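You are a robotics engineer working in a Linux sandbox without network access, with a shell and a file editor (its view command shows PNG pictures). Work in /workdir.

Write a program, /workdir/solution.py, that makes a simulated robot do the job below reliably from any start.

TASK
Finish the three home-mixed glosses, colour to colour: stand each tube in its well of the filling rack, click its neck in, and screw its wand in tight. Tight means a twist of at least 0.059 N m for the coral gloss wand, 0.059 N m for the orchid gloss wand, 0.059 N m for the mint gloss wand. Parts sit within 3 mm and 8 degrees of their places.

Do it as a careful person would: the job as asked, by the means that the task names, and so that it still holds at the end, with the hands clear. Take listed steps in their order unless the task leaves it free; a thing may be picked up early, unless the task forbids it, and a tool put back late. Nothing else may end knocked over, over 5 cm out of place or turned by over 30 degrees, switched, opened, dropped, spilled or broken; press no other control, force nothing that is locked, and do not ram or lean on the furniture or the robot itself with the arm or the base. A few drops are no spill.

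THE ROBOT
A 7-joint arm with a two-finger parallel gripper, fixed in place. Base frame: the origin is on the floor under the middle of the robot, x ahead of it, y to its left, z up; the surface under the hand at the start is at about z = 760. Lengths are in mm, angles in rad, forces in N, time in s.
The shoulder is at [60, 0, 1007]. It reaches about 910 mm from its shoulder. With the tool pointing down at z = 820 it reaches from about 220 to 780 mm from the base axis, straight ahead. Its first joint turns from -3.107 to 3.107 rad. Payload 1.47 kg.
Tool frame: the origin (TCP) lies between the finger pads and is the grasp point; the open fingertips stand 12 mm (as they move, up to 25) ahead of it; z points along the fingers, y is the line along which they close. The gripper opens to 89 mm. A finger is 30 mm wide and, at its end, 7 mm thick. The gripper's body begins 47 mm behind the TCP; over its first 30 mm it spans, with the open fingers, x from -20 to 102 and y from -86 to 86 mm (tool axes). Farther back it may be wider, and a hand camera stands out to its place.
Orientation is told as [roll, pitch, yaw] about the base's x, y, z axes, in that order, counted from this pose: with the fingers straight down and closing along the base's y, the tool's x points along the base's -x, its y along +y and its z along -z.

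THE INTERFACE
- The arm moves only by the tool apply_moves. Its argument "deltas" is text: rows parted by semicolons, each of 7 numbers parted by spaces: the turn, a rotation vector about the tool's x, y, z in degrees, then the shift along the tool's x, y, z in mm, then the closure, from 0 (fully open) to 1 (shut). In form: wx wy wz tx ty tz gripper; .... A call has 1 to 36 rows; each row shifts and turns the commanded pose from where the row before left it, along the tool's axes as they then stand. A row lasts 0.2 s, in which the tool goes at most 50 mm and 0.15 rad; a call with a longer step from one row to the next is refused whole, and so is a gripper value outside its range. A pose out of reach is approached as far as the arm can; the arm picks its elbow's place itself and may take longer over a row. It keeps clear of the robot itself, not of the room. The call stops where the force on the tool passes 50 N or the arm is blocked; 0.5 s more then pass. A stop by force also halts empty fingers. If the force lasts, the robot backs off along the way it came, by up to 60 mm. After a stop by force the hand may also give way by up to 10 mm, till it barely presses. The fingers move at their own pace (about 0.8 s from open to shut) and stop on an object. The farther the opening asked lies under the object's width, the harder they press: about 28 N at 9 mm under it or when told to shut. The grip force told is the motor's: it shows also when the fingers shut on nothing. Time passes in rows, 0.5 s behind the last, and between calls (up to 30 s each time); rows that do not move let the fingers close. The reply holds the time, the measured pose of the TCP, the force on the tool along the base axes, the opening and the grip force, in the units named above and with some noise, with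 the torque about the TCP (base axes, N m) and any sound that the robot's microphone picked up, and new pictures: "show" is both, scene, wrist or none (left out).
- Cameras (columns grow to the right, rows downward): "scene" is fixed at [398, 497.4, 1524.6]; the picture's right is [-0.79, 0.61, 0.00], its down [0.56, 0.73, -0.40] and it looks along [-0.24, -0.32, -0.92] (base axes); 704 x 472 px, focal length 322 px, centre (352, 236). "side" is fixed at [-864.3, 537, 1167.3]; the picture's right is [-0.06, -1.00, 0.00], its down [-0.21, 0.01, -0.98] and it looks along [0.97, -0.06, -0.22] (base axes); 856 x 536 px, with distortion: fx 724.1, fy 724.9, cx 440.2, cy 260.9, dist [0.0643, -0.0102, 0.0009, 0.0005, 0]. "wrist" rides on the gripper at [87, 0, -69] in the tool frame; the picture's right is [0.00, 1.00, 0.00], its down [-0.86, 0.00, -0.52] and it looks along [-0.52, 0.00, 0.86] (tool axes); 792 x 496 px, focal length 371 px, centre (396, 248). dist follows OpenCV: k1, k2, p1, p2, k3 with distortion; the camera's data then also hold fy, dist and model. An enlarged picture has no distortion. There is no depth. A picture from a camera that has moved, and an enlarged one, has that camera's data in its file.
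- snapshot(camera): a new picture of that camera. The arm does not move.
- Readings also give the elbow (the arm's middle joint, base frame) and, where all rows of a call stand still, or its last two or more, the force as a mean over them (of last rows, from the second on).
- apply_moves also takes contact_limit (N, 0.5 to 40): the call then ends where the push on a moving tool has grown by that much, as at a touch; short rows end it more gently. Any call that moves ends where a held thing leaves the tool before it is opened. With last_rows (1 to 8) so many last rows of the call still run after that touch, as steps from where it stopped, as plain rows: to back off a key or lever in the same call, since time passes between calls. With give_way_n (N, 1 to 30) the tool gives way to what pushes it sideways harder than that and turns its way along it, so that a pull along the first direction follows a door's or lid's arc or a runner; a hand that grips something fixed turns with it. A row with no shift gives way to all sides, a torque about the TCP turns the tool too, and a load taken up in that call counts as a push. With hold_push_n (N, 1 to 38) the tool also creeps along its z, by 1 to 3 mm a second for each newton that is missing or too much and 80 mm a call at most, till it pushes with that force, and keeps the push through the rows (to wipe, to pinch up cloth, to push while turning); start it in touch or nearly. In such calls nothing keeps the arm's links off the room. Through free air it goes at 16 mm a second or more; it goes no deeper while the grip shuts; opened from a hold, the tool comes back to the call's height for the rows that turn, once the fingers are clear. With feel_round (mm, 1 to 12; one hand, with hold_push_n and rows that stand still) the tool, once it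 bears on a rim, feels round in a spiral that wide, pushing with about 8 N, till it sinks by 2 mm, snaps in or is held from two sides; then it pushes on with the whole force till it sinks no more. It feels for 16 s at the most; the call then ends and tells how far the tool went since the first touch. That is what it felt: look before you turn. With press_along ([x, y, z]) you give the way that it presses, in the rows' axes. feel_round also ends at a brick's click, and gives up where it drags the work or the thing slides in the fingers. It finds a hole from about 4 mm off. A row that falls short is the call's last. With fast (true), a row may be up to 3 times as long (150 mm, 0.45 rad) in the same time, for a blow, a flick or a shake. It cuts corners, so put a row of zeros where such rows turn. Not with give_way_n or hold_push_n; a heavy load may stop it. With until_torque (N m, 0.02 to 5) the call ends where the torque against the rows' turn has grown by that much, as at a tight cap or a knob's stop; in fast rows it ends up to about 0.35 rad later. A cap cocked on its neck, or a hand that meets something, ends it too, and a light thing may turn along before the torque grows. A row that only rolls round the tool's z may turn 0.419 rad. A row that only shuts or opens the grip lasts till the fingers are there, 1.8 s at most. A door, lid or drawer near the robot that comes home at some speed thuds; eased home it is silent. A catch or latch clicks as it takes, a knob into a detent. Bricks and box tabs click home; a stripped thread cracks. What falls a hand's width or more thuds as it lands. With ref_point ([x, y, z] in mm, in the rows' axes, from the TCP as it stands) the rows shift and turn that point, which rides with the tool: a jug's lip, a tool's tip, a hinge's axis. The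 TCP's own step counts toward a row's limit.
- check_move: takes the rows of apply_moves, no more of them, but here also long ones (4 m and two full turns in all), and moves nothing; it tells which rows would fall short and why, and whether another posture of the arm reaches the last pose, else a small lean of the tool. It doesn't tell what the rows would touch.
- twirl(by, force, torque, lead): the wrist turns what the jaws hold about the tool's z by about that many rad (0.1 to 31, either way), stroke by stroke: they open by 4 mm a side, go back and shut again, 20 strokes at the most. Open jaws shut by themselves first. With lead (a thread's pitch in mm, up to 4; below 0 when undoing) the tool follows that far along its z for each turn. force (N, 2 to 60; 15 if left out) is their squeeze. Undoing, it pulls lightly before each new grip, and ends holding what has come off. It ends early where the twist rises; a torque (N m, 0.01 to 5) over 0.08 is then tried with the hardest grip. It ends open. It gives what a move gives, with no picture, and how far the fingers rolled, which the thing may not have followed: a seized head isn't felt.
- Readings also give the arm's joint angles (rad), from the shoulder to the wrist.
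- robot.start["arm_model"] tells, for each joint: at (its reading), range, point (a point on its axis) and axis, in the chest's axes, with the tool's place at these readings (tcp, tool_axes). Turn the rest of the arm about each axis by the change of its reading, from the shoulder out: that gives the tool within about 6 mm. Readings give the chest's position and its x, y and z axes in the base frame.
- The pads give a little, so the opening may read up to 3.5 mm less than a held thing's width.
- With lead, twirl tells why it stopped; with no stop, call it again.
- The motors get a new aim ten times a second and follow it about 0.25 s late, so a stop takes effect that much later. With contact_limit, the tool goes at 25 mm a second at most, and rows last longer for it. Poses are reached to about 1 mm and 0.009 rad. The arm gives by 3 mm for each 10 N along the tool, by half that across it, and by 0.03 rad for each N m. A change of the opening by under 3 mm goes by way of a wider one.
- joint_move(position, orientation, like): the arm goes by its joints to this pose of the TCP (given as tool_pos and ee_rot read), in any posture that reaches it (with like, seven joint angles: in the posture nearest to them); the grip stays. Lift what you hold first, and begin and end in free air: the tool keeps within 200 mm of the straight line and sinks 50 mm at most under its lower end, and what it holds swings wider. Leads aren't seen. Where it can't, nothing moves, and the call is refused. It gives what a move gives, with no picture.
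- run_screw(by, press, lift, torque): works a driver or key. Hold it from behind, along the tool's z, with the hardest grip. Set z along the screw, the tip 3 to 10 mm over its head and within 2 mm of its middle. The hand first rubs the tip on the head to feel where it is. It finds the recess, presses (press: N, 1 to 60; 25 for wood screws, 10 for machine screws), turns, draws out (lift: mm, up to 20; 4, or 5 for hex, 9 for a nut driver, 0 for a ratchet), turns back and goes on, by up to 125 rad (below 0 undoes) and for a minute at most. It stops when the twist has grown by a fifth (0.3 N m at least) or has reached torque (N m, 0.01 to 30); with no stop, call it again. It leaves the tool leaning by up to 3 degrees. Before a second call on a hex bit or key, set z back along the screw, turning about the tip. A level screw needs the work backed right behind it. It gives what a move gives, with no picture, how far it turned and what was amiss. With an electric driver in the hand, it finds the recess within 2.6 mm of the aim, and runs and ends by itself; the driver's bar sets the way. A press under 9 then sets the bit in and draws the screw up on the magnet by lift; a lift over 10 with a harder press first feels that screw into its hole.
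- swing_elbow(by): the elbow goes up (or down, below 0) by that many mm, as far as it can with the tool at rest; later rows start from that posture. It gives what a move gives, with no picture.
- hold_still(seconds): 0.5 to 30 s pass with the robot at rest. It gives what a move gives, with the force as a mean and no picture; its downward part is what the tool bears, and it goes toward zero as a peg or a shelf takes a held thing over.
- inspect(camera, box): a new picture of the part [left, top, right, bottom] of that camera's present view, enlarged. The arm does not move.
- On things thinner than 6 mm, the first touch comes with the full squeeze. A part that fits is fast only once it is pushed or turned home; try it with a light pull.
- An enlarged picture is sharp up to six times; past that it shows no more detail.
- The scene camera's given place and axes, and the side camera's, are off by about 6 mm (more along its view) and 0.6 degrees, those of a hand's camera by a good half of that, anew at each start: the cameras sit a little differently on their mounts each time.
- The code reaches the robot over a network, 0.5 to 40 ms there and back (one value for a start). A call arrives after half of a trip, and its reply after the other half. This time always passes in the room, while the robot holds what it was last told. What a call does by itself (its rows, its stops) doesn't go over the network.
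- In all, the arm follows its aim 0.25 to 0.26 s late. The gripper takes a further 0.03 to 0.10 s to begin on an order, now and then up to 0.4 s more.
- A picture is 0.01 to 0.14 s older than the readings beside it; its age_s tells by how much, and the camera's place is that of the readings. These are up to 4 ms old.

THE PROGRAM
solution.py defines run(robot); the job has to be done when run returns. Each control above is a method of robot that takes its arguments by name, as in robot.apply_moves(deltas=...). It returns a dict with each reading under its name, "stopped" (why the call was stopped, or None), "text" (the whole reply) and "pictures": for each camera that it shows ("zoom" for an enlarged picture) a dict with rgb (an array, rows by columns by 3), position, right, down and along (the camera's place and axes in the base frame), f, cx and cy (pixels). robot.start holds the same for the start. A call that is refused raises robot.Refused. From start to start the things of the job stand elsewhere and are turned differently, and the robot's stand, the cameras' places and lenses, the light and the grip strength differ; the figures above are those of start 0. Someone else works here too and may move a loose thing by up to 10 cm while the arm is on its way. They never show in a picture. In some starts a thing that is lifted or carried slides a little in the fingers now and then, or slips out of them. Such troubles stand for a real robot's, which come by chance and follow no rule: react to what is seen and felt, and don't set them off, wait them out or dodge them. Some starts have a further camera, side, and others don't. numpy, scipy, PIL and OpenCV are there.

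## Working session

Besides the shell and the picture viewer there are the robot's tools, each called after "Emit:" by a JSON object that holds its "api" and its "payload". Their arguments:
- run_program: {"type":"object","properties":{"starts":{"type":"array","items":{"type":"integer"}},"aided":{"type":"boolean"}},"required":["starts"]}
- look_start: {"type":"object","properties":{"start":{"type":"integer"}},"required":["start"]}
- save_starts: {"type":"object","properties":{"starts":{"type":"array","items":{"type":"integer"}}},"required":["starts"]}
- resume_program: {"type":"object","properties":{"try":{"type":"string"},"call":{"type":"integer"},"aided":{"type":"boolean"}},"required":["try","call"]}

Start 0 reads:
time: 0.0
tool_pos: [35.1, 505.7, 1101.8]
ee_rot: [0.0, 0.0, 0.0]
ft_force: [0.4, -0.3, 0.2]
moment: [-0.06, -0.01, -0.02]
opening: 88.8
gripper_force: 0.1
joint angles: [1.607, 0.106, 0.012, 1.527, -0.002, 1.508, -1.522]
elbow: [57.1, 86.8, 1291.1]
chest position: [0.1, -0.0, 1006.9]
chest axes: [[1.0, 0.0004, 0.0], [-0.0004, 1.0, 0.0], [0.0, 0.0, 1.0]]
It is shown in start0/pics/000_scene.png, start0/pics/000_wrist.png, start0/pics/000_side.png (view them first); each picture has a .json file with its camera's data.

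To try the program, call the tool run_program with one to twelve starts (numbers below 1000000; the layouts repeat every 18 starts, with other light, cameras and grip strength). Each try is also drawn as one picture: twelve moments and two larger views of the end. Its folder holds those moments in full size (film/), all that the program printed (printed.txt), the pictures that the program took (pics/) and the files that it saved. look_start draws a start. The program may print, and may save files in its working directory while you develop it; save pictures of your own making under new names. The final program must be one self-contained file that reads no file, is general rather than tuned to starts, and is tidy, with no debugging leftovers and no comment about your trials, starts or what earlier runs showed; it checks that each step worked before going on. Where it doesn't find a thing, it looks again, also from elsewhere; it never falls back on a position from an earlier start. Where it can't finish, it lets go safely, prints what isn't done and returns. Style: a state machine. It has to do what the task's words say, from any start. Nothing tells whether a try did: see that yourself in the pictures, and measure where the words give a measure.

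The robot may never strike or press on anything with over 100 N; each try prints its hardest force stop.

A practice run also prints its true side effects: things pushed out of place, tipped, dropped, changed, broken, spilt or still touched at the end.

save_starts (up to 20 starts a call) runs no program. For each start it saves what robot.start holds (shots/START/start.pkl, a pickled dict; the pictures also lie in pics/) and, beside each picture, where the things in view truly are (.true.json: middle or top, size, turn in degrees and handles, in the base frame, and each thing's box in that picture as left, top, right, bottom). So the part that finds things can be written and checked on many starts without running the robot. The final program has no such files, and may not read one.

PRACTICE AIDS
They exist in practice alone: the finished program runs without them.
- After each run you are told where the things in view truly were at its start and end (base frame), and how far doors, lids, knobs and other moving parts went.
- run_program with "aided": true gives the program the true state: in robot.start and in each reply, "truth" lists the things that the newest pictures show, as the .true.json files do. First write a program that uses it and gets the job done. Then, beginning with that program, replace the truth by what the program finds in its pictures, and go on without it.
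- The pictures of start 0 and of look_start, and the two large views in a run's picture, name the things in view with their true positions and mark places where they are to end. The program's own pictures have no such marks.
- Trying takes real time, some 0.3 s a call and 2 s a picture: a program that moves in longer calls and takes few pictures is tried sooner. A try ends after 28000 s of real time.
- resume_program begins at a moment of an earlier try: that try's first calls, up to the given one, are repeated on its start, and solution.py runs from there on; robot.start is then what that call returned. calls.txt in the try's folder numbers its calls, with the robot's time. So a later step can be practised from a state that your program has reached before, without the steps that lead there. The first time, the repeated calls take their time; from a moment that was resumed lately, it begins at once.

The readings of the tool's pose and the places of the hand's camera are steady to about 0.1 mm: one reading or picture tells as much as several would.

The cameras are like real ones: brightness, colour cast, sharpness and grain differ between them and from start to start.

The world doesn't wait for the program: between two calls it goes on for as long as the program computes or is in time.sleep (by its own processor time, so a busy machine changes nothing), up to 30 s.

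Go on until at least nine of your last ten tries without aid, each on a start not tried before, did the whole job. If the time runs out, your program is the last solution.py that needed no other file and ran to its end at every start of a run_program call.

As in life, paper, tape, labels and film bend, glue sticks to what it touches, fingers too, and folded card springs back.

```bash
cd /workdir; ls -laR . | head -50; cat start0/pics/*.json; nproc; python3 -V
```

```text
.:
total 16
drwxr-xr-x  4 agent agent 4096 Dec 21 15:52 .
drwxr-xr-x 22 root  root  4096 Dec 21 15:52 ..
drwxr-xr-x  2 agent agent 4096 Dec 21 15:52 pics
drwxr-xr-x  3 agent agent 4096 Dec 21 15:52 start0

./pics:
total 8
drwxr-xr-x 2 agent agent 4096 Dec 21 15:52 .
drwxr-xr-x 4 agent agent 4096 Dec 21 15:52 ..

./start0:
total 12
drwxr-xr-x 3 agent agent 4096 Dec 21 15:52 .
drwxr-xr-x 4 agent agent 4096 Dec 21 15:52 ..
drwxr-xr-x 2 agent agent 4096 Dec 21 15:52 pics

./start0/pics:
total 1464
drwxr-xr-x 2 agent agent   4096 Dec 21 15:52 .
drwxr-xr-x 3 agent agent   4096 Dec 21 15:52 ..
-rw-r--r-- 1 agent agent    196 Jan  1  1970 000_scene.json
-rw-r--r-- 1 agent agent 446143 Jan  1  1970 000_scene.png
-rw-r--r-- 1 agent agent    276 Jan  1  1970 000_side.json
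-rw-r--r-- 1 agent agent 555899 Jan  1  1970 000_side.png
-rw-r--r-- 1 agent agent    193 Jan  1  1970 000_wrist.json
-rw-r--r-- 1 agent agent 475088 Jan  1  1970 000_wrist.png
{"position": [398.0, 497.4, 1524.6], "right": [-0.7932, 0.6089, 0.0], "down": [0.5583, 0.7273, -0.3992], "along": [-0.2431, -0.3167, -0.9169], "f": 321.9, "cx": 352.0, "cy": 236.0, "age_s": 0.056}{"position": [-864.3, 537.0, 1167.3], "right": [-0.0646, -0.9979, 0.0], "down": [-0.2147, 0.0139, -0.9766], "along": [0.9745, -0.0631, -0.2152], "f": 724.1, "cx": 440.2, "cy": 260.9, "fy": 724.9, "dist": [0.0643, -0.0102, 0.0009, 0.0005, 0], "model": "radial", "age_s": 0.075}{"position": [-50.8, 506.6, 1171.1], "right": [-0.0027, 1.0, 0.0016], "down": [0.8557, 0.0016, 0.5175], "along": [0.5175, 0.0028, -0.8557], "f": 370.7, "cx": 396.0, "cy": 248.0, "age_s": 0.047}2
Python 3.13.15
```

View /workdir/start0/pics/000_scene.png

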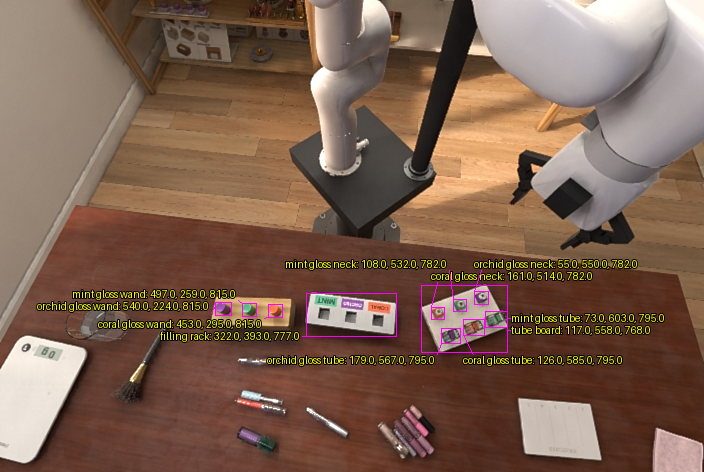

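View /workdir/start0/pics/000_wrist.png

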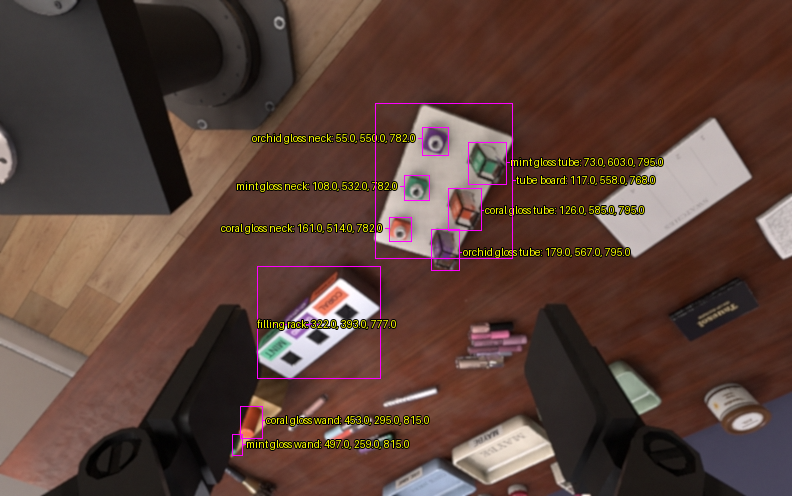

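View /workdir/start0/pics/000_side.png

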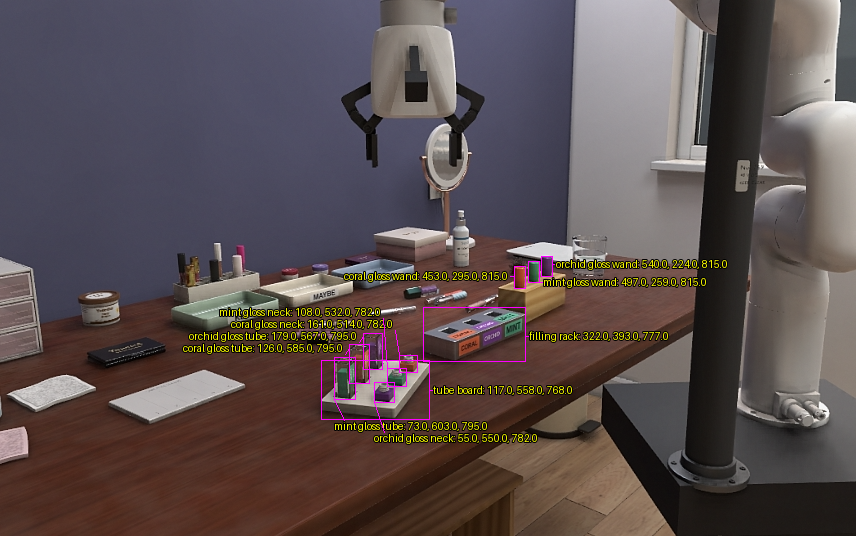

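Emit:
{"api": "save_starts", "payload": {"starts": [0,1,2,3,4,5,6,7,8,9,10,11,12,13,14,15,16,17]}}

```text
shots/0: start.pkl, pics/000_scene.true.json, pics/000_wrist.true.json, pics/000_side.true.json
shots/1: start.pkl, pics/000_scene.true.json, pics/000_wrist.true.json, pics/000_side.true.json
shots/2: start.pkl, pics/000_scene.true.json, pics/000_wrist.true.json, pics/000_side.true.json
shots/3: start.pkl, pics/000_scene.true.json, pics/000_wrist.true.json, pics/000_side.true.json
shots/4: start.pkl, pics/000_scene.true.json, pics/000_wrist.true.json, pics/000_side.true.json
shots/5: start.pkl, pics/000_scene.true.json, pics/000_wrist.true.json, pics/000_side.true.json
shots/6: start.pkl, pics/000_scene.true.json, pics/000_wrist.true.json, pics/000_side.true.json
shots/7: start.pkl, pics/000_scene.true.json, pics/000_wrist.true.json, pics/000_side.true.json
shots/8: start.pkl, pics/000_scene.true.json, pics/000_wrist.true.json, pics/000_side.true.json
shots/9: start.pkl, pics/000_scene.true.json, pics/000_wrist.true.json, pics/000_side.true.json
shots/10: start.pkl, pics/000_scene.true.json, pics/000_wrist.true.json, pics/000_side.true.json
shots/11: start.pkl, pics/000_scene.true.json, pics/000_wrist.true.json, pics/000_side.true.json
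shots/12: start.pkl, pics/000_scene.true.json, pics/000_wrist.true.json, pics/000_side.true.json
shots/13: start.pkl, pics/000_scene.true.json, pics/000_wrist.true.json, pics/000_side.true.json
shots/14: start.pkl, pics/000_scene.true.json, pics/000_wrist.true.json, pics/000_side.true.json
shots/15: start.pkl, pics/000_scene.true.json, pics/000_wrist.true.json, pics/000_side.true.json
shots/16: start.pkl, pics/000_scene.true.json, pics/000_wrist.true.json, pics/000_side.true.json
shots/17: start.pkl, pics/000_scene.true.json, pics/000_wrist.true.json, pics/000_side.true.json
```

```bash
cd /workdir; ls -R shots | head -40; cat shots/0/pics/*true.json
```

```text
shots:
0
1
10
11
12
13
14
15
16
17
2
3
4
5
6
7
8
9

shots/0:
pics
start.pkl

shots/0/pics:
000_scene.json
000_scene.png
000_scene.true.json
000_side.json
000_side.png
000_side.true.json
000_wrist.json
000_wrist.png
000_wrist.true.json

shots/1:
pics
start.pkl

shots/1/pics:
{"time_s": 0.0, "things": [{"name": "coral gloss tube", "centre": [126.0, 585.0, 795.0], "size": [22.0, 22.0, 58.0], "yaw": -19.0, "tilt": 0, "foot_top_z": [766.0, 824.0], "box": [463, 319, 484, 335]}, {"name": "orchid gloss tube", "centre": [179.0, 567.0, 795.0], "size": [22.0, 22.0, 58.0], "yaw": -19.0, "tilt": 0, "foot_top_z": [766.0, 824.0], "box": [441, 328, 460, 343]}, {"name": "mint gloss tube", "centre": [73.0, 603.0, 795.0], "size": [22.0, 22.0, 58.0], "yaw": -19.0, "tilt": 0, "foot_top_z": [766.0, 824.0], "box": [485, 311, 507, 327]}, {"name": "coral gloss neck", "centre": [161.0, 514.0, 782.0], "size": [22.0, 22.0, 28.0], "yaw": -19.0, "tilt": 0, "foot_top_z": [768.0, 796.0], "box": [431, 307, 444, 319]}, {"name": "coral gloss wand", "centre": [453.0, 295.0, 815.0], "size": [21.0, 21.0, 90.0], "yaw": -38.0, "tilt": 0, "foot_top_z":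 [770.0, 860.0], "box": [268, 304, 282, 317]}, {"name": "orchid gloss neck", "centre": [55.0, 550.0, 782.0], "size": [22.0, 22.0, 28.0], "yaw": -19.0, "tilt": 0, "foot_top_z": [768.0, 796.0], "box": [474, 291, 488, 304]}, {"name": "orchid gloss wand", "centre": [540.0, 224.0, 815.0], "size": [21.0, 21.0, 90.0], "yaw": -38.0, "tilt": 0, "foot_top_z": [770.0, 860.0], "box": [215, 302, 231, 315]}, {"name": "mint gloss neck", "centre": [108.0, 532.0, 782.0], "size": [22.0, 22.0, 28.0], "yaw": -19.0, "tilt": 0, "foot_top_z": [768.0, 796.0], "box": [453, 299, 466, 311]}, {"name": "mint gloss wand", "centre": [497.0, 259.0, 815.0], "size": [21.0, 21.0, 90.0], "yaw": -38.0, "tilt": 0, "foot_top_z": [770.0, 860.0], "box": [242, 303, 256, 316]}, {"name": "tube board", "centre": [117.0, 558.0, 768.0], "size": [170.0, 105.0, 16.0], "yaw": -19.0, "tilt": 0, "foot_top_z": [760.0, 776.0], "box": [421, 285, 507, 352]}, {"name": "filling rack", "centre": [322.0, 393.0, 777.0], "size": [200.0, 70.0, 34.0], "yaw": -45.0, "tilt": 0, "foot_top_z": [760.0, 794.0], "box": [306, 293, 396, 336]}]}{"time_s": 0.0, "things": [{"name": "coral gloss tube", "centre": [126.0, 585.0, 795.0], "size": [22.0, 22.0, 58.0], "yaw": -19.0, "tilt": 0, "foot_top_z": [766.0, 824.0], "box": [349, 344, 369, 383]}, {"name": "orchid gloss tube", "centre": [179.0, 567.0, 795.0], "size": [22.0, 22.0, 58.0], "yaw": -19.0, "tilt": 0, "foot_top_z": [766.0, 824.0], "box": [363, 333, 382, 369]}, {"name": "mint gloss tube", "centre": [73.0, 603.0, 795.0], "size": [22.0, 22.0, 58.0], "yaw": -19.0, "tilt": 0, "foot_top_z": [766.0, 824.0], "box": [334, 357, 355, 399]}, {"name": "coral gloss neck", "centre": [161.0, 514.0, 782.0], "size": [22.0, 22.0, 28.0], "yaw": -19.0, "tilt": 0, "foot_top_z": [768.0, 796.0], "box": [399, 355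, 417, 372]}, {"name": "coral gloss wand", "centre": [453.0, 295.0, 815.0], "size": [21.0, 21.0, 90.0], "yaw": -38.0, "tilt": 0, "foot_top_z": [770.0, 860.0], "box": [514, 266, 525, 288]}, {"name": "orchid gloss neck", "centre": [55.0, 550.0, 782.0], "size": [22.0, 22.0, 28.0], "yaw": -19.0, "tilt": 0, "foot_top_z": [768.0, 796.0], "box": [374, 382, 394, 402]}, {"name": "orchid gloss wand", "centre": [540.0, 224.0, 815.0], "size": [21.0, 21.0, 90.0], "yaw": -38.0, "tilt": 0, "foot_top_z": [770.0, 860.0], "box": [541, 256, 552, 276]}, {"name": "mint gloss neck", "centre": [108.0, 532.0, 782.0], "size": [22.0, 22.0, 28.0], "yaw": -19.0, "tilt": 0, "foot_top_z": [768.0, 796.0], "box": [387, 368, 406, 386]}, {"name": "mint gloss wand", "centre": [497.0, 259.0, 815.0], "size": [21.0, 21.0, 90.0], "yaw": -38.0, "tilt": 0, "foot_top_z": [770.0, 860.0], "box": [528, 261, 539, 282]}, {"name": "tube board", "centre": [117.0, 558.0, 768.0], "size": [170.0, 105.0, 16.0], "yaw": -19.0, "tilt": 0, "foot_top_z": [760.0, 776.0], "box": [321, 360, 429, 419]}, {"name": "filling rack", "centre": [322.0, 393.0, 777.0], "size": [200.0, 70.0, 34.0], "yaw": -45.0, "tilt": 0, "foot_top_z": [760.0, 794.0], "box": [423, 307, 525, 361]}]}{"time_s": 0.0, "things": [{"name": "coral gloss tube", "centre": [126.0, 585.0, 795.0], "size": [22.0, 22.0, 58.0], "yaw": -19.0, "tilt": 0, "foot_top_z": [766.0, 824.0], "box": [448, 188, 481, 230]}, {"name": "orchid gloss tube", "centre": [179.0, 567.0, 795.0], "size": [22.0, 22.0, 58.0], "yaw": -19.0, "tilt": 0, "foot_top_z": [766.0, 824.0], "box": [431, 229, 459, 270]}, {"name": "mint gloss tube", "centre": [73.0, 603.0, 795.0], "size": [22.0, 22.0, 58.0], "yaw": -19.0, "tilt": 0, "foot_top_z": [766.0, 824.0], "box": [468, 142, 506, 184]}, {"name": "coral gloss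 neck", "centre": [161.0, 514.0, 782.0], "size": [22.0, 22.0, 28.0], "yaw": -19.0, "tilt": 0, "foot_top_z": [768.0, 796.0], "box": [389, 217, 411, 241]}, {"name": "coral gloss wand", "centre": [453.0, 295.0, 815.0], "size": [21.0, 21.0, 90.0], "yaw": -38.0, "tilt": 0, "foot_top_z": [770.0, 860.0], "box": [240, 406, 262, 438]}, {"name": "orchid gloss neck", "centre": [55.0, 550.0, 782.0], "size": [22.0, 22.0, 28.0], "yaw": -19.0, "tilt": 0, "foot_top_z": [768.0, 796.0], "box": [422, 127, 448, 155]}, {"name": "orchid gloss wand", "centre": [540.0, 224.0, 815.0], "size": [21.0, 21.0, 90.0], "yaw": -38.0, "tilt": 0, "foot_top_z": [770.0, 860.0]}, {"name": "mint gloss neck", "centre": [108.0, 532.0, 782.0], "size": [22.0, 22.0, 28.0], "yaw": -19.0, "tilt": 0, "foot_top_z": [768.0, 796.0], "box": [404, 175, 429, 200]}, {"name": "mint gloss wand", "centre": [497.0, 259.0, 815.0], "size": [21.0, 21.0, 90.0], "yaw": -38.0, "tilt": 0, "foot_top_z": [770.0, 860.0], "box": [232, 434, 242, 455]}, {"name": "tube board", "centre": [117.0, 558.0, 768.0], "size": [170.0, 105.0, 16.0], "yaw": -19.0, "tilt": 0, "foot_top_z": [760.0, 776.0], "box": [375, 103, 512, 258]}, {"name": "filling rack", "centre": [322.0, 393.0, 777.0], "size": [200.0, 70.0, 34.0], "yaw": -45.0, "tilt": 0, "foot_top_z": [760.0, 794.0], "box": [257, 266, 380, 378]}]}
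```

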